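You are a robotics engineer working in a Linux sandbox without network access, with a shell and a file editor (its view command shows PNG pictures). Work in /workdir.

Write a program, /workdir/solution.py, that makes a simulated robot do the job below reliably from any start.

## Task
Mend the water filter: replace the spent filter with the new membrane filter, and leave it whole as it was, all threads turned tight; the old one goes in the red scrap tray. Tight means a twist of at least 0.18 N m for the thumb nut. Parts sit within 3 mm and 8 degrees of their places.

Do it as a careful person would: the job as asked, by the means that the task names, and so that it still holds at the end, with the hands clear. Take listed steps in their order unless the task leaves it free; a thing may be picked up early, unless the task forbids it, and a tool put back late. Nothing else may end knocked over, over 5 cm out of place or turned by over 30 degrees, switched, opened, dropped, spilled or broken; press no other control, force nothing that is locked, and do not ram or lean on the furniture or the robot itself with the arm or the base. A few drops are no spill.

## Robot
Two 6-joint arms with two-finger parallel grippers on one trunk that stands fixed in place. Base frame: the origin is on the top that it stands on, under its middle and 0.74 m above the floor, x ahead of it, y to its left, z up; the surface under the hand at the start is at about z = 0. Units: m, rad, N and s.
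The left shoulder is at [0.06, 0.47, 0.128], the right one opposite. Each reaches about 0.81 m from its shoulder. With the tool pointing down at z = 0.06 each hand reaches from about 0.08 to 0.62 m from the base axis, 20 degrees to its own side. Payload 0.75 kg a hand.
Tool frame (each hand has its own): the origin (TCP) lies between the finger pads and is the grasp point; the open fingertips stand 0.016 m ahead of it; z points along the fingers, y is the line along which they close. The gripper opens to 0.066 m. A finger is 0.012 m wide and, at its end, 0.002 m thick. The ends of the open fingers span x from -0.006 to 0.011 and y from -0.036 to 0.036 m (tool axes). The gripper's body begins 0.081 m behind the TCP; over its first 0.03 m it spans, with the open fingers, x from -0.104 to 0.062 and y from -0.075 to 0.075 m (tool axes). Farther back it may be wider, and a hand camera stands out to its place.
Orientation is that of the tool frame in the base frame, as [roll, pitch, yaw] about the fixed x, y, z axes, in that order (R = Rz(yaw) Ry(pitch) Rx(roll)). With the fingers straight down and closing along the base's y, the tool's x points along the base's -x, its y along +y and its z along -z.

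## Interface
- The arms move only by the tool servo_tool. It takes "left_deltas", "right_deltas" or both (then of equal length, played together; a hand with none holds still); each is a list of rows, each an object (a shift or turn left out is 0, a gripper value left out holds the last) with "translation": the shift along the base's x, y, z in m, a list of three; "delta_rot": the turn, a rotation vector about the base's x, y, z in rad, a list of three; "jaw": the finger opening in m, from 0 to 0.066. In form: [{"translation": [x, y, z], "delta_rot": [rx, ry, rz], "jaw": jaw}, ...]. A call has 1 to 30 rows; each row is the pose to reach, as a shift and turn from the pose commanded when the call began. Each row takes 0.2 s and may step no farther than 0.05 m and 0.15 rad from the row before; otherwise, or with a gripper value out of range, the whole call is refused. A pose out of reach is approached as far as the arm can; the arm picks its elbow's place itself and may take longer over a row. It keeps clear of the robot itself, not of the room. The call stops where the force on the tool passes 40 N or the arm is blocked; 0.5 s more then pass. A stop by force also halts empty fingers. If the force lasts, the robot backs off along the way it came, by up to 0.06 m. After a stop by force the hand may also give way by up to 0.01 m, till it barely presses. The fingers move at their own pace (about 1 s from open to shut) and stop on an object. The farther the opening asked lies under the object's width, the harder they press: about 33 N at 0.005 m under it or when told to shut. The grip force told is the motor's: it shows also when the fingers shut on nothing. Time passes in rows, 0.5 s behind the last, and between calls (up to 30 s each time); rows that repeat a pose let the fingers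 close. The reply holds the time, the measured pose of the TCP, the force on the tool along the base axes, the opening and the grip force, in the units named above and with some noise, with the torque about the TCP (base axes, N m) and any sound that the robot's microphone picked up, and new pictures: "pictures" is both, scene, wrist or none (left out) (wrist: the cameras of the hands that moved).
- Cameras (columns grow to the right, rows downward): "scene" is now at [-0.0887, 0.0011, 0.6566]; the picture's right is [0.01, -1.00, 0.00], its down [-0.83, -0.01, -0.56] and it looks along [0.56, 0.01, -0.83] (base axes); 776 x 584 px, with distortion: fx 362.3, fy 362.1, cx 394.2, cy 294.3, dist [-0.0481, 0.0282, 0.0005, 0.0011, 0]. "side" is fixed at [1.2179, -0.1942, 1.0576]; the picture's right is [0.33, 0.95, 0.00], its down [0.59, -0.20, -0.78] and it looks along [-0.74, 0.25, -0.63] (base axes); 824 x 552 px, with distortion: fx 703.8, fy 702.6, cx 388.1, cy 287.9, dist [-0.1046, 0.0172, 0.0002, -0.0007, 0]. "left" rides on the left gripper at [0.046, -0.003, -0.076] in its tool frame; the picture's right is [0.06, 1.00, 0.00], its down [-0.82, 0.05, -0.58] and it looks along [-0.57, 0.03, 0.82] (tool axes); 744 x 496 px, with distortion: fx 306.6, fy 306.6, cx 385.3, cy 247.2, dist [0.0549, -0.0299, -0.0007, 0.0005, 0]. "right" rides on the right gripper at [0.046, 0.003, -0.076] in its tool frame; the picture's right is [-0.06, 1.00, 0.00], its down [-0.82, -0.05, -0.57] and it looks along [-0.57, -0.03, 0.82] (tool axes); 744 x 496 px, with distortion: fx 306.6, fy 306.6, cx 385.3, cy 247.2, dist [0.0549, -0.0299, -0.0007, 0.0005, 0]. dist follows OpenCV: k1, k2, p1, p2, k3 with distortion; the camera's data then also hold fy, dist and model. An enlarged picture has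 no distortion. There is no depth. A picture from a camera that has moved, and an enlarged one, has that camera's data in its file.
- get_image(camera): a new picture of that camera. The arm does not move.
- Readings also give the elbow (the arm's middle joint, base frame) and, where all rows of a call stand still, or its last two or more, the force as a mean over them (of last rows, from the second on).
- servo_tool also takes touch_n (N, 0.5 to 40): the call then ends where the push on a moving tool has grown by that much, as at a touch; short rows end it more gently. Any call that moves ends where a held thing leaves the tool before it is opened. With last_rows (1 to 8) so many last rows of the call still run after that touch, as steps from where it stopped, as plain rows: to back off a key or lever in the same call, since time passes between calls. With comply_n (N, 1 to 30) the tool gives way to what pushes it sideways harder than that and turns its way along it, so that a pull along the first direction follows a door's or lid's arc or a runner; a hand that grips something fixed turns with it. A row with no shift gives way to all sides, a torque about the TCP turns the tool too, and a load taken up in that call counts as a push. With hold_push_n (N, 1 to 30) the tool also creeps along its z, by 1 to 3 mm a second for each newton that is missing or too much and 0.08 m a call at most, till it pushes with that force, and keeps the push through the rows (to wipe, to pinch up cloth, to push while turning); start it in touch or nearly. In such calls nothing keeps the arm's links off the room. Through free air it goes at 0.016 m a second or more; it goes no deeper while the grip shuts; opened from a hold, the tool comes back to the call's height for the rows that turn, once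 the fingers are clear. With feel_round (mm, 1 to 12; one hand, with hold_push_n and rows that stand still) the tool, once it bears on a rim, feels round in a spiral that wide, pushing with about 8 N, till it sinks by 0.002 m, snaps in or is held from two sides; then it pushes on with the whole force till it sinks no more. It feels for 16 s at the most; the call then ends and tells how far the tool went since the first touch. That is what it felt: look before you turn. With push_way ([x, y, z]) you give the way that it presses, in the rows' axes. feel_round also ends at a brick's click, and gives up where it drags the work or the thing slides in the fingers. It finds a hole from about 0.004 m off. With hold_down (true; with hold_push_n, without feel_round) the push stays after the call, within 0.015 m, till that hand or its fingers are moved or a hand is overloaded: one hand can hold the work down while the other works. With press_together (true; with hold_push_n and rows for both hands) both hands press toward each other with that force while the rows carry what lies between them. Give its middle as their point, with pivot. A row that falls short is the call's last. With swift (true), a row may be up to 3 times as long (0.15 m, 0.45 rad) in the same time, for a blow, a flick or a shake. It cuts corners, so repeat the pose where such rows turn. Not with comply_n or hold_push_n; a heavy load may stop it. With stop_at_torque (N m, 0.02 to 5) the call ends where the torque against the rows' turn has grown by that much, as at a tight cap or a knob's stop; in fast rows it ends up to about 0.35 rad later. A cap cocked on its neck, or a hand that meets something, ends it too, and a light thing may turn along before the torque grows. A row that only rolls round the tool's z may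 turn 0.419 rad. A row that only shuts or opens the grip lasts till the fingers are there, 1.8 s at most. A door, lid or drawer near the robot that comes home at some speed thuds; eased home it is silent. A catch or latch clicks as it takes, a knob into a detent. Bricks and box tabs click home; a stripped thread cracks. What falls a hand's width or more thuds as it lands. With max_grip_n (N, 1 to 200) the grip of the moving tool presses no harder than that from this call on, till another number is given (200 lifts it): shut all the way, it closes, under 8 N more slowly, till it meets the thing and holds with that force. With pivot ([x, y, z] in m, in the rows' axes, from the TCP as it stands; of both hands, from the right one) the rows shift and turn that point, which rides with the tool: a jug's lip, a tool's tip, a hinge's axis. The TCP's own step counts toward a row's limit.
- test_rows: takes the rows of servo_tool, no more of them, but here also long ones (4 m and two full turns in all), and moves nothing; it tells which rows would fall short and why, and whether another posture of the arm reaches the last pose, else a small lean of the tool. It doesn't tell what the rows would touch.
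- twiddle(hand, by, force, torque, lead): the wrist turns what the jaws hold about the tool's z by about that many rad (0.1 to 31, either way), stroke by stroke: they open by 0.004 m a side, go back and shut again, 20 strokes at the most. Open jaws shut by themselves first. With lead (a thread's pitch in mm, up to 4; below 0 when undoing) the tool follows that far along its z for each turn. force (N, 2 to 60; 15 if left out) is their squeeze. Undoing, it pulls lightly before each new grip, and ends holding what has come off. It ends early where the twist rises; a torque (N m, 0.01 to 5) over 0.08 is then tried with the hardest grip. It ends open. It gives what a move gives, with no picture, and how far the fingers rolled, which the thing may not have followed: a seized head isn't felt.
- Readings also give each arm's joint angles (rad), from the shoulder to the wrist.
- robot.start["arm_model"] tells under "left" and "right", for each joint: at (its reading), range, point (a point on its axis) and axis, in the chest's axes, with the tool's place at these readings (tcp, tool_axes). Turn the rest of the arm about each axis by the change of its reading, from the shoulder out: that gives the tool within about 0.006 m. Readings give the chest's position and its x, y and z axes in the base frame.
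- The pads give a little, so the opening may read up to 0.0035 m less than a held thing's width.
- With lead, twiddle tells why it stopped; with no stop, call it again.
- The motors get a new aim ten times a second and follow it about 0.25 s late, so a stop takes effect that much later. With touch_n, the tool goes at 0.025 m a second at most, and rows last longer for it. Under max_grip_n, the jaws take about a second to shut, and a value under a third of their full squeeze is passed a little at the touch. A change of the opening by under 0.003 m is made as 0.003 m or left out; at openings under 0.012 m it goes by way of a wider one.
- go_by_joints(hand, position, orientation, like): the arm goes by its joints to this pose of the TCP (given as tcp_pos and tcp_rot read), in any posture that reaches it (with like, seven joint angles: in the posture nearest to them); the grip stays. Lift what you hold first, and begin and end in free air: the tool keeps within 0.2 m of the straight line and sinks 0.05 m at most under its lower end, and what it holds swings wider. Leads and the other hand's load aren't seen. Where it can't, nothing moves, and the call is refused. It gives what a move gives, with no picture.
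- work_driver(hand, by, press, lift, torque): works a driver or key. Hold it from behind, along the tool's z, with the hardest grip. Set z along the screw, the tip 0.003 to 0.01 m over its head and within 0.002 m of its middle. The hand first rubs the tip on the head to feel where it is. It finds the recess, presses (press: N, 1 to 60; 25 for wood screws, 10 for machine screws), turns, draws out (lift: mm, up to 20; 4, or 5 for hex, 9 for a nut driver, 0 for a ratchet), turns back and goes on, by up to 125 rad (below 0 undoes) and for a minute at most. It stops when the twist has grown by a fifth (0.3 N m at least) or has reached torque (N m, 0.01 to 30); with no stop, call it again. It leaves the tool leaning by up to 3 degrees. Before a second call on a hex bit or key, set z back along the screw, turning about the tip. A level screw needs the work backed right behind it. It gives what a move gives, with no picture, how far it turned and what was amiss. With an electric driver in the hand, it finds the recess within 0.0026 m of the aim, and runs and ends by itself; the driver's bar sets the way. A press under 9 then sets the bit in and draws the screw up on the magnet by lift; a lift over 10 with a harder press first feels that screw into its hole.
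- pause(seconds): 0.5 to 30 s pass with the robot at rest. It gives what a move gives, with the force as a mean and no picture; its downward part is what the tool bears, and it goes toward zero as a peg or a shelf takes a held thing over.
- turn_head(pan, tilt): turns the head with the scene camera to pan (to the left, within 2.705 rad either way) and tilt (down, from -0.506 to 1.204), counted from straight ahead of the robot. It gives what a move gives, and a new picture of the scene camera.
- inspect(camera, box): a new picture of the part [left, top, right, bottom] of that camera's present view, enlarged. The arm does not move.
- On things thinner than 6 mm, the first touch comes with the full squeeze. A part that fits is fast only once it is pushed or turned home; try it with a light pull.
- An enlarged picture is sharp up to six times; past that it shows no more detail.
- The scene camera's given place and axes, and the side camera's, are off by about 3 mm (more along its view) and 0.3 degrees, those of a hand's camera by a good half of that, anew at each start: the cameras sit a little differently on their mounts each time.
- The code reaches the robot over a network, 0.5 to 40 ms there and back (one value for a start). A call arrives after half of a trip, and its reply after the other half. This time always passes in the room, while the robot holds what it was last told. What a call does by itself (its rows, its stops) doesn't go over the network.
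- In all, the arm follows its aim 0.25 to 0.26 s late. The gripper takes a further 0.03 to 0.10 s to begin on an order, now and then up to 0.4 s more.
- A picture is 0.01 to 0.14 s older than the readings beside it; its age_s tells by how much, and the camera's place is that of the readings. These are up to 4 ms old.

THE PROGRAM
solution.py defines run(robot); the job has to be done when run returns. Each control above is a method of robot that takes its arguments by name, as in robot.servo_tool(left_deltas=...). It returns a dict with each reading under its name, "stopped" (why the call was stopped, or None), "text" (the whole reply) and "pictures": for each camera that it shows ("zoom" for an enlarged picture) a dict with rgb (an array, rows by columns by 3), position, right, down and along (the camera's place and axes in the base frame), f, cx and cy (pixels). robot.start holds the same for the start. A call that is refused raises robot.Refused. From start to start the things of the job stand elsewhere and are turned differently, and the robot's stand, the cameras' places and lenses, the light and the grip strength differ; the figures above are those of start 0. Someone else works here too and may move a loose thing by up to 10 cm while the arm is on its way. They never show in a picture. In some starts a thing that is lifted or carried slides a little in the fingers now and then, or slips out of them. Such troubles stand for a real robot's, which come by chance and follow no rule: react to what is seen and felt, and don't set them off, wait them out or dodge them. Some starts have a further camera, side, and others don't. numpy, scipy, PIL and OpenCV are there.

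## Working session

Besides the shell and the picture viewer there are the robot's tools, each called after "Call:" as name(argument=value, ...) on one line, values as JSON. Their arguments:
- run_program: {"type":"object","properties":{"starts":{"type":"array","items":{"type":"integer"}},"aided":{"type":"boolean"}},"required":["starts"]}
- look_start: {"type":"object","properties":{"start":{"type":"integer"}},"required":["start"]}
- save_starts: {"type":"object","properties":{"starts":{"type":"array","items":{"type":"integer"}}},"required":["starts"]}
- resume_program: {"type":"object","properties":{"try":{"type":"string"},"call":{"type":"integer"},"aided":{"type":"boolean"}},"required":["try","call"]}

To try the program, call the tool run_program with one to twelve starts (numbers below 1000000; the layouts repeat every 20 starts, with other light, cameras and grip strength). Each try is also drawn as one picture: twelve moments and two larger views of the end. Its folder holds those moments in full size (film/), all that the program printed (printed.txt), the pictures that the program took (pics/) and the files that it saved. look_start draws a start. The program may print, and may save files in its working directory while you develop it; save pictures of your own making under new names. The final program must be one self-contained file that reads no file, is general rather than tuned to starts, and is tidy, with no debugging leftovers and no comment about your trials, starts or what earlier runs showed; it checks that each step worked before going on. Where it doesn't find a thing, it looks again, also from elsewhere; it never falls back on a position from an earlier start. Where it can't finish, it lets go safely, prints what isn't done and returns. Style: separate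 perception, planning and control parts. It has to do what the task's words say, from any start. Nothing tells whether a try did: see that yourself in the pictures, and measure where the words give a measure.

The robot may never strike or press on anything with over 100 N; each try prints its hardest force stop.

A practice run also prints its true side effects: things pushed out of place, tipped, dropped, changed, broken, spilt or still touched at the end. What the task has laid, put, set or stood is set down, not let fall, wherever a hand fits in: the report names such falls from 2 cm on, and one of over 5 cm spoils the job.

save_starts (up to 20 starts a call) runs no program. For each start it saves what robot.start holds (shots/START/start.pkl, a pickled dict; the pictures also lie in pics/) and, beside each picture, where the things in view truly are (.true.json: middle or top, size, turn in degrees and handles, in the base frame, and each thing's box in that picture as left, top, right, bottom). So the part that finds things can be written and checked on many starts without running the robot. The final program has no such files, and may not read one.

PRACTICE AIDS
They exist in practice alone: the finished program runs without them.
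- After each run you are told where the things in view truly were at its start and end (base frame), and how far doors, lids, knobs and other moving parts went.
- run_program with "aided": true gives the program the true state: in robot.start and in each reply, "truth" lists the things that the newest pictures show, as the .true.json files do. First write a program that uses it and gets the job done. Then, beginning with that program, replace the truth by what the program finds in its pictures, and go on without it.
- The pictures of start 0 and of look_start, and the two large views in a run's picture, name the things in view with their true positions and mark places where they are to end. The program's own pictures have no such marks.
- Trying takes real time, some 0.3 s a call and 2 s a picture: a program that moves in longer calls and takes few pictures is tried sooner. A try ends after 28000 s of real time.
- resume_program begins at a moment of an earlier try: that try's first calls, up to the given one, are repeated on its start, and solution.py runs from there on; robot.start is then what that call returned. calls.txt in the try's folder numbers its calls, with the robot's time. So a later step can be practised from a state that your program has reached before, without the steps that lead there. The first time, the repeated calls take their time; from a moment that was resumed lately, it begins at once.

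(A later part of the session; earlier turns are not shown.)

```bash
cd /workdir && cat src/g_hand.py src/z_dev.py
```

```text
# ======================================================================================
# Control: a hand that sees. It looks, takes, carries, lines up, inserts and lets go
# ======================================================================================

def tolerance(aside, height, tilt, spin):
    return np.array([aside * MM, aside * MM, height * MM, tilt * DEG, tilt * DEG, spin * DEG])


ROUGH, FINE = tolerance(2.0, 2.5, 1.5, 2.0), tolerance(0.8, 1.3, 1.0, 1.0)
ORIGIN = np.zeros(3)
GAP = 0.004
# Forces that are tried one after the other, in newtons
TOUCH, NUDGE, PULL = (3, 4.5), (3, 5, 8), (3, 5, 8, 12, 16)


class Hand:
    def __init__(self, robot, side, scene):
        self.side, self.scene = side, scene
        self.arm = Arm(robot, side, scene.arms)
        self.planner = Planner(scene, self.arm)
        self.mount = self.arm.told_mount
        self.held, self.hold, self.first_hold = None, None, None
        self.view, self.fingers, self.outlines = None, None, []
        self.home = pose((0.24, 0.37 * self.arm.sign, 0.30), pointing_down(0))

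    def calibrate(self):
        """Finds how the camera sits on the hand from its picture of the open fingers."""
        view = self.arm.picture()
        view.place = self.arm.told_mount.copy()
        fingers = Body("fingers", finger_solids(self.arm.width, traced=True))
        freedom = Freedom([view], view.place, [2 * MM, 2 * MM, 3 * MM] + [0.2 * DEG] * 3)
        if agreement(fit([(view, [fingers])], [freedom], (16, 8, 4, 2)), [fingers])[0] > 0.5:
            self.mount = view.place
        self.locate(view)

    def look(self, *parts):
        """Takes a picture, and corrects the hand's place, the held part's and these parts' by it.
        Tells whether the surroundings were seen as expected."""
        return self.locate(self.arm.picture(), parts)

    def locate(self, view, parts=()):
        scene, chain = self.scene, self.arm.chain
        self.view, self.fingers = view, Body("fingers", finger_solids(self.arm.width))
        self.ride(self.arm.pose)
        bodies = scene.bodies() + scene.screens(self.arm) + [self.fingers]
        free = lambda: [self.freedom_of(part, part in parts) for part in scene.parts
                        if part.state == LOOSE or part is self.held or part in parts or part is scene.bar]
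        riders = [self.fingers] + [self.held] * (self.held is not None)
        found = Sighting(scene, view, bodies, riders, chain.doubt(self.arm.joints), free).search()
        if found:
            if found.surprising:
                chain.distrust()
            chain.learn(self.arm.joints, self.fingers.place, found.cover)
            self.outlines, scene.rack_doubt = found.outlines, 0.5 * MM
        else:
            wanted = [self.freedom_of(part, True) for part in scene.parts if part is self.held or part in parts]
            self.outlines = fit([(view, bodies)], wanted, (24, 12, 6, 3)) if wanted else []
        self.update_hold(bodies)
        return found is not None

    def update_hold(self, bodies):
        """Notes where the held part was seen; if it was not, searches for how far it has slid and swung."""
        part = self.held
        if part and not self.sees(part):
            pads, expected = self.fingers.place @ pose(PAD), self.fingers.place @ self.hold
            best = (0.5, expected)
            for swing in sorted(np.arange(-48, 50, 8) * DEG, key=abs):
                part.place = pads @ pose(rotation=turn(EY * swing)) @ inverse(pads) @ expected
                sweep(self.view, bodies, Freedom([part], pads, [2 * MM, 0, 6 * MM, 0, 4 * DEG, 0]), 40, [part])
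                share, count = agreement(fit([(self.view, bodies)], [self.freedom_of(part, True)], (6, 3), [part]), [part])
                if count >= 25 and share - 0.1 * (swing != 0) > best[0]:
                    best = (share, part.place)
                if best[0] > 0.7:
                    break
            part.place = best[1]
        self.hold = part and inverse(self.fingers.place) @ part.place

    def ride(self, tool):
        """Puts all that moves with the hand where it is at this pose of the tool."""
        self.fingers.place, self.view.place = tool, tool @ self.mount
        if self.held:
            self.held.place = tool @ self.hold

    def freedom_of(self, part, wanted):
        if part is self.held:
            tool = self.fingers.place
            return Freedom([part], tool @ pose(PAD), [1.0 * MM, 0.5 * MM, 1.0 * MM, 1 * DEG, 2 * DEG, 1 * DEG])
        if part.state == HELD:
            return Freedom([part], part.place, [1.5 * MM, 0.3 * MM, 0.3 * MM, 0.1 * DEG, 0.3 * DEG, 0.3 * DEG])
        if part.state == LOOSE:
            doubt = 4 * MM if wanted else 0.5 * MM
            return level_freedom([part], part.centre, doubt, 0 if part.round and part.stands else 12 * doubt)
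        if part in self.scene.in_slots():
            return Freedom([part], part.place, [0.5 * MM, 0.5 * MM, 0, 0.2 * DEG, 0.2 * DEG, 0])
        climb = 0.5 * MM * wanted
        return Freedom([part], part.place, [0.5 * MM, 0.5 * MM, climb, 0, 0, 0 if part.round else 0.2 * DEG])

    def sees(self, part):
        share, count = agreement(self.outlines, [part])
        return share > 0.35 and count >= 12

    def confirm(self, part):
        """Makes sure that the last picture, or else a new one, shows a part in its place."""
        if not self.sees(part):
            self.look(part)
        if not self.sees(part):
            part.state = LOST
            raise Trouble(f"the {part.name} is not seen in its place")

    def where(self):
        """The place of the held part."""
        self.held.place = self.arm.pose @ self.hold
        return self.held.place

    def height(self):
        return self.where()[2, 3]

    def load(self, jaw=None):
        return self.planner.load(max(self.arm.width, jaw or 0), self.held, self.hold)

    def go(self, goal, jaw=None):
        """Travels to a pose of the tool, clear of everything."""
        self.arm.follow(self.planner.route(goal, self.load(jaw)), jaw)
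        self.check()

    def rest(self):
        if norm((self.home - self.arm.pose)[:3, 3]) > 0.03:
            self.go(self.home)

    def look_at(self, point, headings, *parts):
        viewpoint = self.planner.viewpoint(point, headings, self.load())
        if norm(difference(viewpoint, self.arm.pose) * np.repeat([1, 0.1], 3)) > 0.012:
            self.go(viewpoint)
        return self.look(*parts)

    @property
    def snapped(self):
        """Whether the part that the hand last lifted has since been heard to snap home."""
        return "snap" in self.arm.heard

    @property
    def holds(self):
        """Whether the fingers' opening suits the held part."""
        return abs(self.arm.width - self.held.grasp.width + 0.003) < 0.006

    @property
    def swung(self):
        """Whether the held part has turned so far in the fingers that it had better be taken afresh."""
        return norm(difference(self.hold, self.first_hold)[3:]) > 6 * DEG

    def check(self):
        """Makes sure that the held part is still between the fingers."""
        part = self.held
        if part and not self.holds:
            self.open(LOST)
            raise Trouble(f"the {part.name} is not in the fingers")

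    def steer(self, goal, point, within, look):
        """Looks and corrects till a point of the tool is where goal() has it; goal() uses the last look()."""
        for _ in range(4):
            look()
            miss = np.abs(self.arm.miss(goal(), point, within)[0]).max()
            if miss > 8:
                self.arm.move(goal())
            else:
                self.arm.settle(goal(), point, within)
                self.check()
                if miss < 5:
                    return

    def surround(self, part, grip):
        """Brings the open fingers down on both sides of a part."""
        if grip is None:
            raise Trouble(f"the {self.side} hand has no grip on the {part.name}")
        goal = lambda height: drawn_back(part.place @ grip, height)
        above = 0.011 + np.max((apply(part.place, part.points) - apply(goal(0), PAD)) @ (goal(1) - goal(0))[:3, 3])
        self.go(goal(max(HOVER, above)), part.grasp.width + FINGER_ROOM)
        self.look(part)
        self.confirm(part)
        self.arm.move(goal(above), 0.08)
        self.steer(lambda: goal(above), PAD, ROUGH, lambda: self.look(part))
        self.confirm(part)
        self.arm.move(goal(0))
        self.arm.settle(goal(0), PAD, FINE)

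    def close_on(self, part):
        self.arm.grip(0)
        self.arm.lag.new_load()
        hold = inverse(self.arm.pose) @ part.place
        self.held, self.hold = part, shifted(hold, -EY * apply(hold, EZ * part.grasp.height)[1])
        self.first_hold, part.state = self.hold, HELD
        self.check()

    def take(self, part, grip):
        self.surround(part, grip)
        self.close_on(part)
        self.draw_out()

    def open(self, state):
        part = self.held
        self.where()
        self.arm.grip(part.grasp.width + FINGER_ROOM)
        self.arm.lag.new_load()
        self.held, self.hold, part.state = None, None, state

    def retreat(self):
        goal = self.planner.way_out(self.held is not None)
        if goal is not None:
            self.arm.move(goal, 0.08)

    def carry(self, place):
        self.go(place @ inverse(self.hold))

    def bring(self, place, speed=0.05, free=True):
        """Moves the held part straight to a place."""
        self.arm.move(place @ inverse(self.hold), speed, free=free)
        self.check()

    def line_up(self, place, within, look):
        """Brings the held part to where place() has it."""
        self.steer(lambda: place() @ inverse(self.hold), self.hold[:3, 3], within, look)

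    def press(self, level, forces):
        """Pushes or pulls the held part towards a height, with the next force each time that it stalls.
        Tells whether it got there or snapped home."""
        way = np.sign(level - self.height())
        for force in forces:
            for _ in range(10):
                before = self.height()
                self.arm.push(way * force * EZ)
                self.check()
                moved = way * (self.height() - before)
                if way * (self.held.level(way) - level) > 0 or (way < 0 and self.snapped):
                    return True
                if moved < 0.2 * MM * force:
                    break
        return False

    def draw_out(self):
        """Lifts the held part straight out of its seat, or off the top that it stands on."""
        part, start = self.held, self.where()
        self.scene.rack_doubt = 2 * MM
        stages = 3 if self.scene.engaged(part) else 1
        for rise in np.linspace(0, lift_of(part), stages + 1)[1:]:
            self.bring(raised(start, rise), 0.03 if stages > 1 else 0.05, free=False)
            level = start[2, 3] + rise - 0.006
            if self.height() < level and not self.press(level, PULL):
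                raise Trouble(f"the {part.name} is stuck")
        self.arm.heard = ""
        self.look()

    def set_down(self, place, *parts):
        """Sets the held part on a flat top, at place(), lets go, and sees where it stands."""
        part = self.held
        self.carry(raised(place(), HOVER))
        self.look(*parts)
        for other in parts:
            self.confirm(other)
        self.bring(raised(place(), GAP))
        self.line_up(lambda: raised(place(), GAP), ROUGH, self.look)
        self.press(place()[2, 3] - 0.008, TOUCH)
        self.leave(place()[2, 3], LOOSE)

    def leave(self, height, state):
        """Lets go of a part that stands at this height, draws back and looks at it."""
        part = self.held
        self.open(state)
        part.place = upright((*part.place[:2, 3], height), yaw_of(part.place))
        self.retreat()
        self.look(part)

    def feel_in(self, place, look):
        """Lines the held part up over its seat, place(), and dabs it down till it begins to enter."""
        part, entry = self.held, self.held.entry
        over = lambda gap: raised(place(), entry.height + gap - place()[2, 3])
        spin = entry.play / 2 / entry.span / DEG if entry.span else 1.5
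        within = tolerance(entry.play / 2 / MM, 1.5, 0.5 if part is self.scene.bar else 0.8, spin)
        groping = Groping(entry)
        self.carry(over(0.025))
        if not look() and not look():
            raise Trouble("the rack is not seen in its place")
        for attempt in range(14):
            step = groping.next_step()
            goal = lambda: self.arm.before_push(nudged(over(0), step), GAP)
            self.bring(goal(), free=attempt == 0)
            self.line_up(goal, within, look)
            self.scene.rack_doubt = 1 * MM
            sank = self.press(entry.height - 0.004, TOUCH)
            tried = difference(self.where(), place())
            if sank:
                self.look()
                if self.scene.engaged(part):
                    return
            if self.swung:
                raise Trouble(f"the {part.name} has swung in the fingers")
            groping.missed(tried)
        raise Trouble(f"the {part.name} does not go in")

    def push_home(self, place, forces):
        """Lowers a part that has begun to enter to the height of its seat, and presses it on."""
        home = place[2, 3]
        seat = upright((*self.where()[:2, 3], home), yaw_of(self.where()))
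        while self.height() > home + 0.006 and not self.snapped:
            level = self.height() - 0.004
            self.bring(raised(seat, max(level - home - 0.005, 0.002)), free=False)
            if self.height() > level and not self.press(level, NUDGE):
                break
        self.press(home - 0.004, forces)
        self.look()
        if self.height() > home + 0.002:
            part = self.held
            self.draw_out()
            raise Trouble(f"the {part.name} does not go home")

    def back_off(self):
        """Gets free after a trouble: leaves a part that is in its seat there, and rises into free air."""
        if self.held:
            self.arm.grip(0)
            self.where()
            if not self.holds or self.scene.engaged(self.held):
                self.open(FITTED if self.holds else LOST)
        if self.arm.pose[2, 3] < self.home[2, 3] - HOVER:
            self.retreat()
        if not self.arm.anchored:
            self.arm.anchor()

import pickle, time, os, glob, traceback
def fmt(v,k=1e3): return '['+' '.join('%.1f'%(x*k) for x in np.ravel(v))+']'
def fpose(e): return fmt(e[:3])+fmt(e[3:],1/DEG)
class Rec:
    def __init__(s, robot):
        s._r=robot; s.start=robot.start; s.Refused=robot.Refused; s.n=0; s.tag=''; s.t0=time.time(); s.clock=robot.start['clock']; s.truth=None
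        s._keep('start',{},robot.start)
    def _keep(s,name,kw,r):
        q={k:v for k,v in r.items() if k!='pictures'}
        q['pictures']={c:{k:(v if k!='rgb' else cv2.imencode('.png',v)[1]) for k,v in p.items()} for c,p in (r.get('pictures') or {}).items()}
        with open('log.pkl','ab') as f: pickle.dump((s.n,s.tag,name,kw,q),f)
        s.last=r; s.clock=r.get('clock',s.clock)
        if r.get('pictures'): s.truth=r.get('truth')
    def __getattr__(s,name):
        def call(**kw):
            r=getattr(s._r,name)(**kw); s.n+=1
            s._keep(name,kw,r)
            if r.get('stopped') or r.get('heard'): T('     !!',name,r.get('stopped'),r.get('heard'))
            return r
        return call
REC=None; JOB=None
def T(*a):
    with open('trace.txt','a') as f: print('#%d t%.0f'%(REC.n,REC.clock),*a,file=f)
import builtins
def print(*a,**k):
    builtins.print(*a,**k)
    if not k and REC: T('PRINT',*a)
def state(job):
    S=job.scene
    d=dict(colours=[p.material for p in S.filters],board=S.board.place,rack=S.rack.place,parts={p.name:(p.place,p.state) for p in S.parts},
           scene={k:v for k,v in vars(S).items() if isinstance(v,(float,int,np.ndarray))},room=[b.place for b in job.bar_room],
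           job={k:v for k,v in vars(job).items() if isinstance(v,(float,int,np.ndarray,set))})
    for side,h in job.hands.items():
        plain=lambda o:{k:v for k,v in vars(o).items() if isinstance(v,(float,bool,str,np.ndarray))}
        d[side]=dict(hand=plain(h),held=h.held and h.held.name,arm=plain(h.arm),chain=plain(h.arm.chain),lag=plain(h.arm.lag))
    return d
def restore(job,d):
    S=job.scene; S.stock(d['colours']); S.board.place=d['board']; S.rack.place=d['rack']; vars(S).update(d['scene']); vars(job).update(d.get('job',{}))
    for p in S.parts: p.place,p.state=d['parts'][p.name]
    job.bar_room=[S.bar.stand_in(p) for p in d['room']]
    for side,h in job.hands.items():
        e=d[side]; h.hold=None; vars(h).update(e['hand']); h.held=([p for p in S.parts if p.name==e['held']]+[None])[0]
        vars(h.arm).update(e['arm']); vars(h.arm.chain).update(e['chain']); vars(h.arm.lag).update(e['lag'])
TRUE={'spent filter':'spent filter','new filter':'new membrane filter','clamp bar':'clamp bar','scrap tray':'red scrap tray','white filter':'sediment filter','blue filter':'carbon filter','green filter':'polishing filter'}
def vs_truth(part):
    name=TRUE.get(part.name) or part.name.split(' ',1)[1]
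    tr=[t for t in REC.truth or [] if t['name']==name]; rk=[t for t in REC.truth or [] if t['name']=='blue kit board']
    if not tr or not rk: return part.name+':-'
    c=part.centre-np.r_[JOB.scene.board.place[:2,3]-rk[0]['centre'][:2],0]
    t=min(tr,key=lambda t:norm(np.array(t['centre'])-c))
    return '%s err%s z%.1f tilt %.1f/%s'%(part.name,fmt(c-t['centre']),part.place[2,3]*1e3,part.tilt/DEG,t['tilt'])+('' if part.round and 'filter' not in name else ' yaw %.1f/%.0f'%(yaw_of(part.place)/DEG,t['yaw']+90))
def hook(cls,name,after):
    f=getattr(cls,name)
    def g(s,*a,**k):
        arm=s.arm if hasattr(s,'arm') else s
        pre=arm.pose if hasattr(arm,'pose') else None
        if name=='locate':
            with open('looks.pkl','ab') as fh: pickle.dump((REC.n,s.side,[p.name for p in (a[1] if len(a)>1 else ())],state(JOB)),fh)
        r=f(s,*a,**k); after(s,a,k,r,pre); return r
    setattr(cls,name,g)
def a_locate(h,a,k,r,pre):
    S=h.scene; parts=list(a[1] if len(a)>1 else ())+[h.held]*(h.held is not None)
    T(h.side[0],'look',r,'%.2f/%d'%agreement(h.outlines,[b for b in S.bodies() if b is not h.held]),'corr',fpose(difference(h.arm.pose,pre)),'|',*['%s %.2f/%d;'%(vs_truth(p),*agreement(h.outlines,[p])) for p in parts],
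      *(['hold',fpose(difference(h.hold,h.hold0))] if h.held and getattr(h,'hold0',None) is not None else []))
def rel(arm): return fmt(arm.pose[:3,3]-JOB.scene.rack.place[:3,3])
def install():
    hook(Hand,'locate',a_locate)
    hook(Arm,'move',lambda s,a,k,r,p:T(s.side[0],'move',rel(s),'miss',fpose(difference(a[0],s.pose))))
    hook(Arm,'settle',lambda s,a,k,r,p:T(s.side[0],'settle',fpose(difference(a[0]@pose(a[1]),p@pose(a[1]))),'->',fpose(difference(a[0]@pose(a[1]),s.pose@pose(a[1])))))
    hook(Arm,'push',lambda s,a,k,r,p:T(s.side[0],'push',a[0][2],'moved',fpose(difference(s.pose,p)),rel(s),'F',s.force,'w',s.width))
    hook(Arm,'grip',lambda s,a,k,r,p:T(s.side[0],'grip',a,'moved',fpose(difference(s.pose,p)),'w',s.width))
    hook(Arm,'wind',lambda s,a,k,r,p:T(s.side[0],'wind %.2f'%a[0],'lag %.1f'%((a[0]-s.winding)*1e3),'Tz',s.torque[2],'twist %.3f'%s.twist(),'moved',fmt((s.pose-p)[:3,3]),rel(s),'w',s.width))
    hook(Groping,'missed',lambda s,a,k,r,p:T('   MISSED',fpose(a[0])))
    hook(Scene,'find',lambda s,a,k,r,p:T('   find',r,a[1].state,vs_truth(a[1])))
    hook(Scene,'read_label',lambda s,a,k,r,p:T('   label +-%.0f'%(r/DEG),vs_truth(s.fresh)))
    hook(Job,'recover',lambda s,a,k,r,p:T('   recovered'))
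    hook(Hand,'go',lambda s,a,k,r,p:T(s.side[0],'go',rel(s.arm),'miss',fpose(difference(a[0],s.arm.pose)),'q',s.arm.joints.round(2),'lean %.0f'%(angle_between(-s.arm.pose[:3,2],EZ)/DEG)))
    hook(Hand,'close_on',lambda s,a,k,r,p:setattr(s,'hold0',s.hold))
def dev_run(robot,until=99):
    global REC,JOB
    REC=Rec(robot); install(); first=0
    number=int(os.getcwd().split('start')[-1].split('_')[0]); os.makedirs('/workdir/ck',exist_ok=True)
    if robot.start['clock']>0.5:
        cks=[pickle.load(open(f,'rb')) for f in glob.glob(f'/workdir/ck/{number}_*.ck')]
        key=lambda c:abs(c['clock']-robot.start['clock'])+1e3*norm(np.array(c['at'])-np.r_[robot.start['left_tcp_pos'],robot.start['right_tcp_pos']])
        ck=min(cks,key=key); print('resume',ck['step'],ck['n'],key(ck))
        REC.start=pickle.load(open(f'/workdir/ck/{number}.start','rb')); JOB=Job(REC); restore(JOB,ck['state']); first=ck['step']; REC.n=ck['n']
    else:
        pickle.dump(dict(robot.start),open(f'/workdir/ck/{number}.start','wb')); JOB=Job(REC)
    for k,(text,step,args) in list(enumerate(JOB.steps()))[first:until]:
        T('=====',k,text)
        try: ok=JOB.perform(text,step,args)
        except Exception as e:
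            T(traceback.format_exc()); print('CRASH',k,text,repr(e)); break
        if not ok: print('FAILED',k,text); JOB.give_up(); break
        if k in (15,): REC.get_image(camera='scene')
        r=REC.pause(seconds=0.5)
        pickle.dump(dict(step=k+1,n=REC.n,clock=r['clock'],at=np.r_[r['left_tcp_pos'],r['right_tcp_pos']],state=state(JOB)),open(f'/workdir/ck/{number}_{os.path.basename(os.getcwd())[:3]}_{k+1}.ck','wb'))
        T('checkpoint',k+1)
    print('calls',REC.n,'clock',REC.clock,'real %.0f'%(time.time()-REC.t0))
```

Call:
run_program(starts=[52,53,54,55,56,58,59,60,64,67,68,77], aided=true)

```text
start 52: the program ran to its end; ended at 1039 s after 730 calls; force stops 1, the hardest at 40 N; side effects: none; picture: runs/012_start52/film.png
truly, at the start (base frame, m): sediment filter middle [0.32, 0.09, 0.098], turned -90.0 degrees; carbon filter middle [0.32, 0.027, 0.098], turned -90.0 degrees; new membrane filter middle [0.31, -0.265, 0.084], turned -90.0 degrees; polishing filter middle [0.32, -0.099, 0.098], turned -90.0 degrees; clamp bar middle [0.32, -0.005, 0.153], turned -90.0 degrees; thumb nut middle [0.32, 0.145, 0.166], turned -90.0 degrees; pipe link middle [0.32, 0.058, 0.175], turned -90.0 degrees; thumb nut middle [0.32, -0.155, 0.166], turned -90.0 degrees; pipe link middle [0.32, -0.068, 0.175], turned -90.0 degrees; spent filter middle [0.32, -0.036, 0.098], turned -90.0 degrees; filter scrap top [0.31, 0.263, 0.013], turned -90.0 degrees; filter rack middle [0.32, -0.005, 0.093], turned -90.0 degrees; blue kit board middle [0.31, -0.005, 0.012], turned -90.0 degrees; red scrap tray middle [0.31, 0.263, 0.027], turned -90.0 degrees; filter leaflet middle [0.57, 0.321, 0.133], turned -91.0 degrees
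truly, at the end (base frame, m): sediment filter middle [0.321, 0.089, 0.098], turned -91.0 degrees; carbon filter middle [0.32, 0.026, 0.098], turned -91.0 degrees; new membrane filter middle [0.319, -0.037, 0.098], turned -91.0 degrees; polishing filter middle [0.318, -0.1, 0.098], turned -91.0 degrees; clamp bar middle [0.321, -0.007, 0.153], turned -91.0 degrees; thumb nut middle [0.322, 0.145, 0.166], turned -75.0 degrees; pipe link middle [0.321, 0.058, 0.175], turned -91.0 degrees; thumb nut middle [0.318, -0.155, 0.166], turned -177.0 degrees; pipe link middle [0.319, -0.068, 0.175], turned -90.0 degrees; spent filter middle [0.311, 0.266, 0.088], turned -91.0 degrees; filter scrap top [0.311, 0.263, 0.013], turned -90.0 degrees; red scrap tray middle [0.311, 0.263, 0.027], turned -90.0 degrees; filter leaflet middle [0.57, 0.321, 0.133], turned -91.0 degrees
The right thumb nut is tight: 0.33 N m.
The left thumb nut is tight: 0.34 N m.
While trying to push the left pipe link on: the left arm was stopped in row 3 (left hand): the force on the tool passed its limit at 40 N (the readings are from after the stop); the commanded pose is now the measured one.
calls 730 clock 1038.6 real 4668

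start 53: the program ran to its end; ended at 1011 s after 728 calls; force stops 0; side effects: none; picture: runs/012_start53/film.png
truly, at the start (base frame, m): sediment filter middle [0.27, 0.09, 0.098], turned -90.0 degrees; carbon filter middle [0.27, 0.027, 0.098], turned -90.0 degrees; new membrane filter middle [0.26, -0.265, 0.084], turned -90.0 degrees; polishing filter middle [0.27, -0.099, 0.098], turned -90.0 degrees; clamp bar middle [0.27, -0.005, 0.153], turned -90.0 degrees; thumb nut middle [0.27, 0.145, 0.166], turned -90.0 degrees; pipe link middle [0.27, 0.058, 0.175], turned -90.0 degrees; thumb nut middle [0.27, -0.155, 0.166], turned -90.0 degrees; pipe link middle [0.27, -0.068, 0.175], turned -90.0 degrees; spent filter middle [0.27, -0.036, 0.098], turned -90.0 degrees; filter scrap top [0.26, 0.263, 0.013], turned -90.0 degrees; filter rack middle [0.27, -0.005, 0.093], turned -90.0 degrees; red scrap tray middle [0.26, 0.263, 0.027], turned -90.0 degrees; blue kit board middle [0.26, -0.005, 0.012], turned -90.0 degrees; filter leaflet middle [0.525, 0.335, 0.133], turned -87.0 degrees
truly, at the end (base frame, m): sediment filter middle [0.271, 0.089, 0.098], turned -90.0 degrees; carbon filter middle [0.27, 0.026, 0.098], turned -90.0 degrees; new membrane filter middle [0.269, -0.037, 0.098], turned -88.0 degrees; polishing filter middle [0.269, -0.1, 0.098], turned -90.0 degrees; clamp bar middle [0.269, -0.005, 0.153], turned -91.0 degrees; thumb nut middle [0.271, 0.145, 0.166], turned -167.0 degrees; pipe link middle [0.27, 0.058, 0.175], turned -90.0 degrees; thumb nut middle [0.269, -0.155, 0.166], turned -177.0 degrees; pipe link middle [0.269, -0.068, 0.175], turned -90.0 degrees; spent filter middle [0.259, 0.264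, 0.088], turned -90.0 degrees; filter scrap top [0.26, 0.263, 0.013], turned -90.0 degrees; red scrap tray middle [0.26, 0.263, 0.027], turned -90.0 degrees; filter leaflet middle [0.525, 0.335, 0.133], turned -87.0 degrees
The right thumb nut is tight: 0.35 N m.
While trying to screw the left thumb nut tight: the left arm was stopped in row 3 (left hand): the held thing left the tool; the commanded pose is now the measured one.
The left thumb nut is tight: 0.35 N m.
calls 728 clock 1011.4 real 4513

start 54: the program ran to its end; ended at 1008 s after 730 calls; force stops 0; side effects: none; picture: runs/012_start54/film.png
truly, at the start (base frame, m): sediment filter middle [0.32, 0.09, 0.098], turned -90.0 degrees; carbon filter middle [0.32, 0.027, 0.098], turned -90.0 degrees; new membrane filter middle [0.31, -0.265, 0.084], turned -90.0 degrees; polishing filter middle [0.32, -0.099, 0.098], turned -90.0 degrees; clamp bar middle [0.32, -0.005, 0.153], turned -90.0 degrees; thumb nut middle [0.32, 0.145, 0.166], turned -90.0 degrees; pipe link middle [0.32, 0.058, 0.175], turned -90.0 degrees; thumb nut middle [0.32, -0.155, 0.166], turned -90.0 degrees; pipe link middle [0.32, -0.068, 0.175], turned -90.0 degrees; spent filter middle [0.32, -0.036, 0.098], turned -90.0 degrees; filter scrap top [0.31, 0.263, 0.013], turned -90.0 degrees; filter rack middle [0.32, -0.005, 0.093], turned -90.0 degrees; red scrap tray middle [0.31, 0.263, 0.027], turned -90.0 degrees; blue kit board middle [0.31, -0.005, 0.012], turned -90.0 degrees; filter leaflet middle [0.578, 0.325, 0.133], turned -93.0 degrees
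truly, at the end (base frame, m): sediment filter middle [0.322, 0.089, 0.098], turned -91.0 degrees; carbon filter middle [0.321, 0.026, 0.098], turned -91.0 degrees; new membrane filter middle [0.32, -0.037, 0.098], turned -91.0 degrees; polishing filter middle [0.32, -0.1, 0.098], turned -91.0 degrees; clamp bar middle [0.321, -0.006, 0.153], turned -91.0 degrees; thumb nut middle [0.322, 0.145, 0.166], turned -60.0 degrees; pipe link middle [0.321, 0.058, 0.175], turned -91.0 degrees; thumb nut middle [0.319, -0.155, 0.166], turned 178.0 degrees; pipe link middle [0.32, -0.068, 0.175], turned -90.0 degrees; spent filter middle [0.309, 0.264, 0.088], turned -90.0 degrees; filter scrap top [0.311, 0.263, 0.013], turned -90.0 degrees; red scrap tray middle [0.311, 0.263, 0.027], turned -90.0 degrees; filter leaflet middle [0.578, 0.325, 0.133], turned -93.0 degrees
The right thumb nut is tight: 0.34 N m.
The left thumb nut is tight: 0.31 N m.
calls 730 clock 1007.7 real 4644

start 55: the program ran to its end; ended at 1034 s after 741 calls; force stops 0; side effects: none; picture: runs/012_start55/film.png
truly, at the start (base frame, m): sediment filter middle [0.32, 0.09, 0.098], turned -90.0 degrees; carbon filter middle [0.32, 0.027, 0.098], turned -90.0 degrees; new membrane filter middle [0.31, -0.265, 0.084], turned -90.0 degrees; polishing filter middle [0.32, -0.099, 0.098], turned -90.0 degrees; clamp bar middle [0.32, -0.005, 0.153], turned -90.0 degrees; thumb nut middle [0.32, 0.145, 0.166], turned -90.0 degrees; pipe link middle [0.32, 0.058, 0.175], turned -90.0 degrees; thumb nut middle [0.32, -0.155, 0.166], turned -90.0 degrees; pipe link middle [0.32, -0.068, 0.175], turned -90.0 degrees; spent filter middle [0.32, -0.036, 0.098], turned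 -90.0 degrees; filter scrap top [0.31, 0.263, 0.013], turned -90.0 degrees; filter rack middle [0.32, -0.005, 0.093], turned -90.0 degrees; blue kit board middle [0.31, -0.005, 0.012], turned -90.0 degrees; red scrap tray middle [0.31, 0.263, 0.027], turned -90.0 degrees; filter leaflet middle [0.574, 0.34, 0.133], turned -89.0 degrees
truly, at the end (base frame, m): sediment filter middle [0.32, 0.09, 0.098], turned -90.0 degrees; carbon filter middle [0.32, 0.027, 0.098], turned -90.0 degrees; new membrane filter middle [0.321, -0.036, 0.098], turned -89.0 degrees; polishing filter middle [0.321, -0.099, 0.098], turned -90.0 degrees; clamp bar middle [0.32, -0.005, 0.153], turned -90.0 degrees; thumb nut middle [0.32, 0.146, 0.166], turned -77.0 degrees; pipe link middle [0.32, 0.059, 0.175], turned -89.0 degrees; thumb nut middle [0.321, -0.154, 0.166], turned -167.0 degrees; pipe link middle [0.321, -0.067, 0.175], turned -90.0 degrees; spent filter middle [0.31, 0.266, 0.088], turned -91.0 degrees; filter scrap top [0.31, 0.263, 0.013], turned -90.0 degrees; red scrap tray middle [0.31, 0.263, 0.027], turned -90.0 degrees; filter leaflet middle [0.574, 0.34, 0.133], turned -89.0 degrees
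The right thumb nut is tight: 0.33 N m.
The left thumb nut is tight: 0.36 N m.
calls 741 clock 1034.3 real 4701

start 56: the program ran to its end; ended at 558 s after 367 calls; force stops 0; side effects: none; picture: runs/012_start56/film.png
truly, at the start (base frame, m): sediment filter middle [0.32, 0.09, 0.098], turned -90.0 degrees; carbon filter middle [0.32, 0.027, 0.098], turned -90.0 degrees; new membrane filter middle [0.348, -0.227, 0.084], turned -24.0 degrees; polishing filter middle [0.32, -0.099, 0.098], turned -90.0 degrees; clamp bar middle [0.32, -0.005, 0.153], turned -90.0 degrees; thumb nut middle [0.32, 0.145, 0.166], turned -90.0 degrees; pipe link middle [0.32, 0.058, 0.175], turned -90.0 degrees; thumb nut middle [0.32, -0.155, 0.166], turned -90.0 degrees; pipe link middle [0.32, -0.068, 0.175], turned -90.0 degrees; spent filter middle [0.32, -0.036, 0.098], turned -90.0 degrees; filter scrap top [0.31, 0.263, 0.013], turned -90.0 degrees; filter rack middle [0.32, -0.005, 0.093], turned -90.0 degrees; blue kit board middle [0.31, -0.005, 0.012], turned -90.0 degrees; red scrap tray middle [0.31, 0.263, 0.027], turned -90.0 degrees; filter leaflet middle [0.581, 0.331, 0.133], turned -90.0 degrees
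truly, at the end (base frame, m): sediment filter middle [0.319, 0.089, 0.098], turned -90.0 degrees; carbon filter middle [0.319, 0.026, 0.098], turned -90.0 degrees; new membrane filter middle [0.319, -0.037, 0.098], turned -91.0 degrees; polishing filter middle [0.318, -0.1, 0.098], turned -90.0 degrees; clamp bar middle [0.22, -0.021, 0.014], turned -90.0 degrees; thumb nut middle [0.349, 0.406, 0.009], turned -45.0 degrees; pipe link middle [0.109, 0.195, 0.017], turned -90.0 degrees; thumb nut middle [0.347, -0.416, 0.009], turned -144.0 degrees; pipe link middle [0.188, -0.265, 0.026], turned -90.0 degrees; spent filter middle [0.309, 0.264, 0.088], turned -90.0 degrees; filter scrap top [0.31, 0.263, 0.013], turned -90.0 degrees; red scrap tray middle [0.31, 0.263, 0.027], turned -90.0 degrees; filter leaflet middle [0.581, 0.331, 0.133], turned -90.0 degrees
While trying to put the new filter in: the right arm was stopped in row 6 (right hand): the held thing left the tool; the commanded pose is now the measured one.
While trying to put the clamp bar back: the right arm was stopped in row 6 (right hand): the held thing left the tool; the commanded pose is now the measured one.
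While trying to put the clamp bar back: neither hand has a grip on the clamp bar.
While trying to put the clamp bar back: neither hand has a grip on the clamp bar.
While trying to put the clamp bar back: neither hand has a grip on the clamp bar.
While trying to put the clamp bar back: neither hand has a grip on the clamp bar.
While trying to put the clamp bar back: neither hand has a grip on the clamp bar.
FAILED 8 put the clamp bar back
calls 367 clock 543.9 real 2170

start 58: the program ran to its end; ended at 981 s after 706 calls; force stops 0; side effects: none; picture: runs/012_start58/film.png
truly, at the start (base frame, m): sediment filter middle [0.32, 0.09, 0.098], turned -90.0 degrees; carbon filter middle [0.32, 0.027, 0.098], turned -90.0 degrees; new membrane filter middle [0.31, -0.265, 0.084], turned -90.0 degrees; polishing filter middle [0.32, -0.099, 0.098], turned -90.0 degrees; clamp bar middle [0.32, -0.005, 0.153], turned -90.0 degrees; thumb nut middle [0.32, 0.145, 0.166], turned -90.0 degrees; pipe link middle [0.32, 0.058, 0.175], turned -90.0 degrees; thumb nut middle [0.32, -0.155, 0.166], turned -90.0 degrees; pipe link middle [0.32, -0.068, 0.175], turned -90.0 degrees; spent filter middle [0.32, -0.036, 0.098], turned -90.0 degrees; filter scrap top [0.31, 0.263, 0.013], turned -90.0 degrees; filter rack middle [0.32, -0.005, 0.093], turned -90.0 degrees; blue kit board middle [0.31, -0.005, 0.012], turned -90.0 degrees; red scrap tray middle [0.31, 0.263, 0.027], turned -90.0 degrees; filter leaflet middle [0.58, 0.294, 0.133], turned -90.0 degrees
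truly, at the end (base frame, m): sediment filter middle [0.321, 0.089, 0.098], turned -90.0 degrees; carbon filter middle [0.321, 0.026, 0.098], turned -90.0 degrees; new membrane filter middle [0.32, -0.037, 0.098], turned -90.0 degrees; polishing filter middle [0.32, -0.1, 0.098], turned -90.0 degrees; clamp bar middle [0.32, -0.006, 0.153], turned -90.0 degrees; thumb nut middle [0.321, 0.145, 0.166], turned -76.0 degrees; pipe link middle [0.321, 0.058, 0.175], turned -90.0 degrees; thumb nut middle [0.32, -0.155, 0.166], turned -162.0 degrees; pipe link middle [0.32, -0.068, 0.175], turned -90.0 degrees; spent filter middle [0.312, 0.266, 0.088], turned -90.0 degrees; filter scrap top [0.31, 0.263, 0.013], turned -90.0 degrees; red scrap tray middle [0.31, 0.263, 0.027], turned -90.0 degrees; filter leaflet middle [0.58, 0.294, 0.133], turned -90.0 degrees
The right thumb nut is tight: 0.33 N m.
The left thumb nut is tight: 0.31 N m.
calls 706 clock 981.0 real 4412

start 59: the program ran to its end; ended at 1074 s after 770 calls; force stops 0; side effects: none; picture: runs/012_start59/film.png
truly, at the start (base frame, m): sediment filter middle [0.32, 0.09, 0.098], turned -90.0 degrees; carbon filter middle [0.32, 0.027, 0.098], turned -90.0 degrees; new membrane filter middle [0.359, -0.285, 0.084], turned 151.0 degrees; polishing filter middle [0.32, -0.099, 0.098], turned -90.0 degrees; clamp bar middle [0.32, -0.005, 0.153], turned -90.0 degrees; thumb nut middle [0.32, 0.145, 0.166], turned -90.0 degrees; pipe link middle [0.32, 0.058, 0.175], turned -90.0 degrees; thumb nut middle [0.32, -0.155, 0.166], turned -90.0 degrees; pipe link middle [0.32, -0.068, 0.175], turned -90.0 degrees; spent filter middle [0.32, -0.036, 0.098], turned -90.0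 degrees; filter scrap top [0.31, 0.263, 0.013], turned -90.0 degrees; filter rack middle [0.32, -0.005, 0.093], turned -90.0 degrees; blue kit board middle [0.31, -0.005, 0.012], turned -90.0 degrees; red scrap tray middle [0.31, 0.263, 0.027], turned -90.0 degrees
truly, at the end (base frame, m): sediment filter middle [0.319, 0.089, 0.098], turned -90.0 degrees; carbon filter middle [0.318, 0.026, 0.098], turned -90.0 degrees; new membrane filter middle [0.317, -0.038, 0.098], turned -89.0 degrees; polishing filter middle [0.317, -0.1, 0.098], turned -90.0 degrees; clamp bar middle [0.317, -0.006, 0.153], turned -90.0 degrees; thumb nut middle [0.319, 0.145, 0.166], turned -59.0 degrees; pipe link middle [0.319, 0.058, 0.175], turned -90.0 degrees; thumb nut middle [0.317, -0.155, 0.166], turned -162.0 degrees; pipe link middle [0.318, -0.068, 0.175], turned -90.0 degrees; spent filter middle [0.31, 0.264, 0.088], turned -91.0 degrees; filter scrap top [0.31, 0.263, 0.013], turned -90.0 degrees; red scrap tray middle [0.31, 0.263, 0.027], turned -90.0 degrees; filter leaflet middle [0.585, 0.339, 0.133], turned -90.0 degrees
The right thumb nut is tight: 0.31 N m.
The left thumb nut is tight: 0.34 N m.
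calls 770 clock 1074.0 real 4861

start 60: the program ran to its end; ended at 1007 s after 709 calls; force stops 0; side effects: none; picture: runs/012_start60/film.png
truly, at the start (base frame, m): sediment filter middle [0.32, 0.09, 0.098], turned -90.0 degrees; carbon filter middle [0.32, 0.027, 0.098], turned -90.0 degrees; new membrane filter middle [0.31, -0.265, 0.084], turned -90.0 degrees; polishing filter middle [0.32, -0.099, 0.098], turned -90.0 degrees; clamp bar middle [0.32, -0.005, 0.153], turned -90.0 degrees; thumb nut middle [0.32, 0.145, 0.166], turned -90.0 degrees; pipe link middle [0.32, 0.058, 0.175], turned -90.0 degrees; thumb nut middle [0.32, -0.155, 0.166], turned -90.0 degrees; pipe link middle [0.32, -0.068, 0.175], turned -90.0 degrees; spent filter middle [0.32, -0.036, 0.098], turned -90.0 degrees; filter scrap top [0.31, 0.263, 0.013], turned -90.0 degrees; filter rack middle [0.32, -0.005, 0.093], turned -90.0 degrees; red scrap tray middle [0.31, 0.263, 0.027], turned -90.0 degrees; blue kit board middle [0.31, -0.005, 0.012], turned -90.0 degrees; filter leaflet middle [0.583, 0.344, 0.133], turned -91.0 degrees
truly, at the end (base frame, m): sediment filter middle [0.321, 0.089, 0.098], turned -90.0 degrees; carbon filter middle [0.321, 0.026, 0.098], turned -90.0 degrees; new membrane filter middle [0.321, -0.037, 0.098], turned -89.0 degrees; polishing filter middle [0.322, -0.1, 0.098], turned -90.0 degrees; clamp bar middle [0.322, -0.006, 0.153], turned -90.0 degrees; thumb nut middle [0.321, 0.145, 0.166], turned -79.0 degrees; pipe link middle [0.321, 0.058, 0.175], turned -89.0 degrees; thumb nut middle [0.322, -0.155, 0.166], turned -176.0 degrees; pipe link middle [0.321, -0.068, 0.175], turned -90.0 degrees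; spent filter middle [0.31, 0.265, 0.088], turned -90.0 degrees; filter scrap top [0.31, 0.263, 0.013], turned -90.0 degrees; red scrap tray middle [0.31, 0.263, 0.027], turned -90.0 degrees; filter leaflet middle [0.583, 0.344, 0.133], turned -91.0 degrees
The right thumb nut is tight: 0.36 N m.
The left thumb nut is tight: 0.33 N m.
calls 709 clock 1006.8 real 4605

start 64: the program ran to its end; ended at 1046 s after 748 calls; force stops 0; side effects: none; picture: runs/012_start64/film.png
truly, at the start (base frame, m): sediment filter middle [0.32, 0.04, 0.098], turned -90.0 degrees; carbon filter middle [0.32, -0.023, 0.098], turned -90.0 degrees; new membrane filter middle [0.31, -0.315, 0.084], turned -90.0 degrees; polishing filter middle [0.32, -0.149, 0.098], turned -90.0 degrees; clamp bar middle [0.32, -0.055, 0.153], turned -90.0 degrees; thumb nut middle [0.32, 0.095, 0.166], turned -90.0 degrees; pipe link middle [0.32, 0.008, 0.175], turned -90.0 degrees; thumb nut middle [0.32, -0.205, 0.166], turned -90.0 degrees; pipe link middle [0.32, -0.118, 0.175], turned -90.0 degrees; spent filter middle [0.32, -0.086, 0.098], turned -90.0 degrees; filter scrap top [0.31, 0.213, 0.013], turned -90.0 degrees; filter rack middle [0.32, -0.055, 0.093], turned -90.0 degrees; blue kit board middle [0.31, -0.055, 0.012], turned -90.0 degrees; filter leaflet middle [0.575, 0.299, 0.133], turned -88.0 degrees; red scrap tray middle [0.31, 0.213, 0.027], turned -90.0 degrees
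truly, at the end (base frame, m): sediment filter middle [0.321, 0.04, 0.098], turned -90.0 degrees; carbon filter middle [0.321, -0.023, 0.098], turned -90.0 degrees; new membrane filter middle [0.32, -0.087, 0.098], turned -91.0 degrees; polishing filter middle [0.32, -0.149, 0.098], turned -90.0 degrees; clamp bar middle [0.321, -0.054, 0.153], turned -90.0 degrees; thumb nut middle [0.322, 0.095, 0.166], turned -77.0 degrees; pipe link middle [0.321, 0.008, 0.175], turned -91.0 degrees; thumb nut middle [0.32, -0.205, 0.166], turned -152.0 degrees; pipe link middle [0.32, -0.118, 0.175], turned -89.0 degrees; spent filter middle [0.312, 0.212, 0.088], turned -89.0 degrees; filter scrap top [0.311, 0.213, 0.013], turned -90.0 degrees; red scrap tray middle [0.311, 0.213, 0.027], turned -90.0 degrees; filter leaflet middle [0.575, 0.299, 0.133], turned -88.0 degrees; filter rack middle [0.321, -0.055, 0.093], turned -90.0 degrees; blue kit board middle [0.31, -0.055, 0.012], turned -90.0 degrees
The right thumb nut is tight: 0.32 N m.
The left thumb nut is tight: 0.34 N m.
calls 748 clock 1045.9 real 4504

start 67: the program ran to its end; ended at 1044 s after 748 calls; force stops 0; side effects: none; picture: runs/012_start67/film.png
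truly, at the start (base frame, m): sediment filter middle [0.32, 0.09, 0.098], turned -90.0 degrees; carbon filter middle [0.32, 0.027, 0.098], turned -90.0 degrees; new membrane filter middle [0.31, -0.265, 0.084], turned -90.0 degrees; polishing filter middle [0.32, -0.099, 0.098], turned -90.0 degrees; clamp bar middle [0.32, -0.005, 0.153], turned -90.0 degrees; thumb nut middle [0.32, 0.145, 0.166], turned -90.0 degrees; pipe link middle [0.32, 0.058, 0.175], turned -90.0 degrees; thumb nut middle [0.32, -0.155, 0.166], turned -90.0 degrees; pipe link middle [0.32, -0.068, 0.175], turned -90.0 degrees; spent filter middle [0.32, -0.036, 0.098], turned -90.0 degrees; filter scrap top [0.31, 0.263, 0.013], turned -90.0 degrees; filter rack middle [0.32, -0.005, 0.093], turned -90.0 degrees; blue kit board middle [0.31, -0.005, 0.012], turned -90.0 degrees; red scrap tray middle [0.31, 0.263, 0.027], turned -90.0 degrees
truly, at the end (base frame, m): sediment filter middle [0.321, 0.091, 0.098], turned -90.0 degrees; carbon filter middle [0.321, 0.028, 0.098], turned -90.0 degrees; new membrane filter middle [0.321, -0.036, 0.098], turned -90.0 degrees; polishing filter middle [0.321, -0.098, 0.098], turned -90.0 degrees; clamp bar middle [0.321, -0.005, 0.153], turned -90.0 degrees; thumb nut middle [0.321, 0.146, 0.166], turned -77.0 degrees; pipe link middle [0.321, 0.059, 0.175], turned -90.0 degrees; thumb nut middle [0.321, -0.154, 0.166], turned 177.0 degrees; pipe link middle [0.321, -0.067, 0.175], turned -89.0 degrees; spent filter middle [0.31, 0.269, 0.088], turned -91.0 degrees; filter scrap top [0.31, 0.263, 0.013], turned -90.0 degrees; red scrap tray middle [0.31, 0.263, 0.027], turned -90.0 degrees; filter leaflet middle [0.568, 0.344, 0.133], turned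 -91.0 degrees
The right thumb nut is tight: 0.34 N m.
The left thumb nut is tight: 0.39 N m.
calls 748 clock 1043.7 real 4728

start 68: the program ran to its end; ended at 1018 s after 741 calls; force stops 0; side effects: none; picture: runs/012_start68/film.png
truly, at the start (base frame, m): sediment filter middle [0.32, 0.09, 0.098], turned -90.0 degrees; carbon filter middle [0.32, 0.027, 0.098], turned -90.0 degrees; new membrane filter middle [0.358, -0.29, 0.084], turned -23.0 degrees; polishing filter middle [0.32, -0.099, 0.098], turned -90.0 degrees; clamp bar middle [0.32, -0.005, 0.153], turned -90.0 degrees; thumb nut middle [0.32, 0.145, 0.166], turned -90.0 degrees; pipe link middle [0.32, 0.058, 0.175], turned -90.0 degrees; thumb nut middle [0.32, -0.155, 0.166], turned -90.0 degrees; pipe link middle [0.32, -0.068, 0.175], turned -90.0 degrees; spent filter middle [0.32, -0.036, 0.098], turned -90.0 degrees; filter scrap top [0.31, 0.263, 0.013], turned -90.0 degrees; filter rack middle [0.32, -0.005, 0.093], turned -90.0 degrees; blue kit board middle [0.31, -0.005, 0.012], turned -90.0 degrees; red scrap tray middle [0.31, 0.263, 0.027], turned -90.0 degrees; filter leaflet middle [0.581, 0.314, 0.133], turned -90.0 degrees
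truly, at the end (base frame, m): sediment filter middle [0.317, 0.09, 0.098], turned -90.0 degrees; carbon filter middle [0.317, 0.027, 0.098], turned -90.0 degrees; new membrane filter middle [0.317, -0.036, 0.098], turned -89.0 degrees; polishing filter middle [0.318, -0.099, 0.098], turned -90.0 degrees; clamp bar middle [0.318, -0.005, 0.153], turned -90.0 degrees; thumb nut middle [0.317, 0.146, 0.166], turned -77.0 degrees; pipe link middle [0.317, 0.059, 0.175], turned -90.0 degrees; thumb nut middle [0.319, -0.154, 0.166], turned 172.0 degrees; pipe link middle [0.318, -0.067, 0.175], turned -89.0 degrees; spent filter middle [0.308, 0.269, 0.088], turned -90.0 degrees; filter scrap top [0.31, 0.263, 0.013], turned -90.0 degrees; red scrap tray middle [0.31, 0.263, 0.027], turned -90.0 degrees; filter leaflet middle [0.581, 0.314, 0.133], turned -90.0 degrees
The right thumb nut is tight: 0.34 N m.
The left thumb nut is tight: 0.35 N m.
calls 741 clock 1018.2 real 4647

start 77: the program ran to its end; ended at 1207 s after 715 calls; force stops 0; side effects: none; picture: runs/012_start77/film.png
truly, at the start (base frame, m): sediment filter middle [0.32, 0.09, 0.098], turned -90.0 degrees; carbon filter middle [0.32, 0.027, 0.098], turned -90.0 degrees; new membrane filter middle [0.354, -0.233, 0.084], turned 38.0 degrees; polishing filter middle [0.32, -0.099, 0.098], turned -90.0 degrees; clamp bar middle [0.32, -0.005, 0.153], turned -90.0 degrees; thumb nut middle [0.32, 0.145, 0.166], turned -90.0 degrees; pipe link middle [0.32, 0.058, 0.175], turned -90.0 degrees; thumb nut middle [0.32, -0.155, 0.166], turned -90.0 degrees; pipe link middle [0.32, -0.068, 0.175], turned -90.0 degrees; spent filter middle [0.32, -0.036, 0.098], turned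 -90.0 degrees; filter scrap top [0.31, 0.263, 0.013], turned -90.0 degrees; red scrap tray middle [0.31, 0.263, 0.027], turned -90.0 degrees; filter rack middle [0.32, -0.005, 0.093], turned -90.0 degrees; blue kit board middle [0.31, -0.005, 0.012], turned -90.0 degrees; filter leaflet middle [0.58, 0.315, 0.133], turned -89.0 degrees
truly, at the end (base frame, m): sediment filter middle [0.319, 0.09, 0.098], turned -90.0 degrees; carbon filter middle [0.319, 0.027, 0.098], turned -90.0 degrees; new membrane filter middle [0.32, -0.036, 0.098], turned -97.0 degrees; polishing filter middle [0.32, -0.099, 0.098], turned -90.0 degrees; clamp bar middle [0.32, -0.004, 0.153], turned -90.0 degrees; thumb nut middle [0.319, 0.146, 0.166], turned -60.0 degrees; pipe link middle [0.119, 0.249, 0.017], turned -89.0 degrees; thumb nut middle [0.32, -0.154, 0.166], turned -155.0 degrees; pipe link middle [0.187, -0.269, 0.026], turned -90.0 degrees; spent filter middle [0.309, 0.266, 0.088], turned -90.0 degrees; filter scrap top [0.31, 0.263, 0.013], turned -90.0 degrees; red scrap tray middle [0.31, 0.263, 0.027], turned -90.0 degrees; filter leaflet middle [0.58, 0.315, 0.133], turned -89.0 degrees
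The right thumb nut is tight: 0.36 N m.
The left thumb nut is tight: 0.32 N m.
While trying to push the left pipe link on: the left pipe link is not seen in its place.
While trying to push the left pipe link on: the left pipe link is nowhere to be seen.
While trying to push the left pipe link on: the left pipe link is nowhere to be seen.
While trying to push the left pipe link on: the left pipe link is nowhere to be seen.
While trying to push the left pipe link on: the left pipe link is nowhere to be seen.
While trying to push the left pipe link on: the left pipe link is nowhere to be seen.
FAILED 13 push the left pipe link on
calls 715 clock 1207.2 real 4976
```

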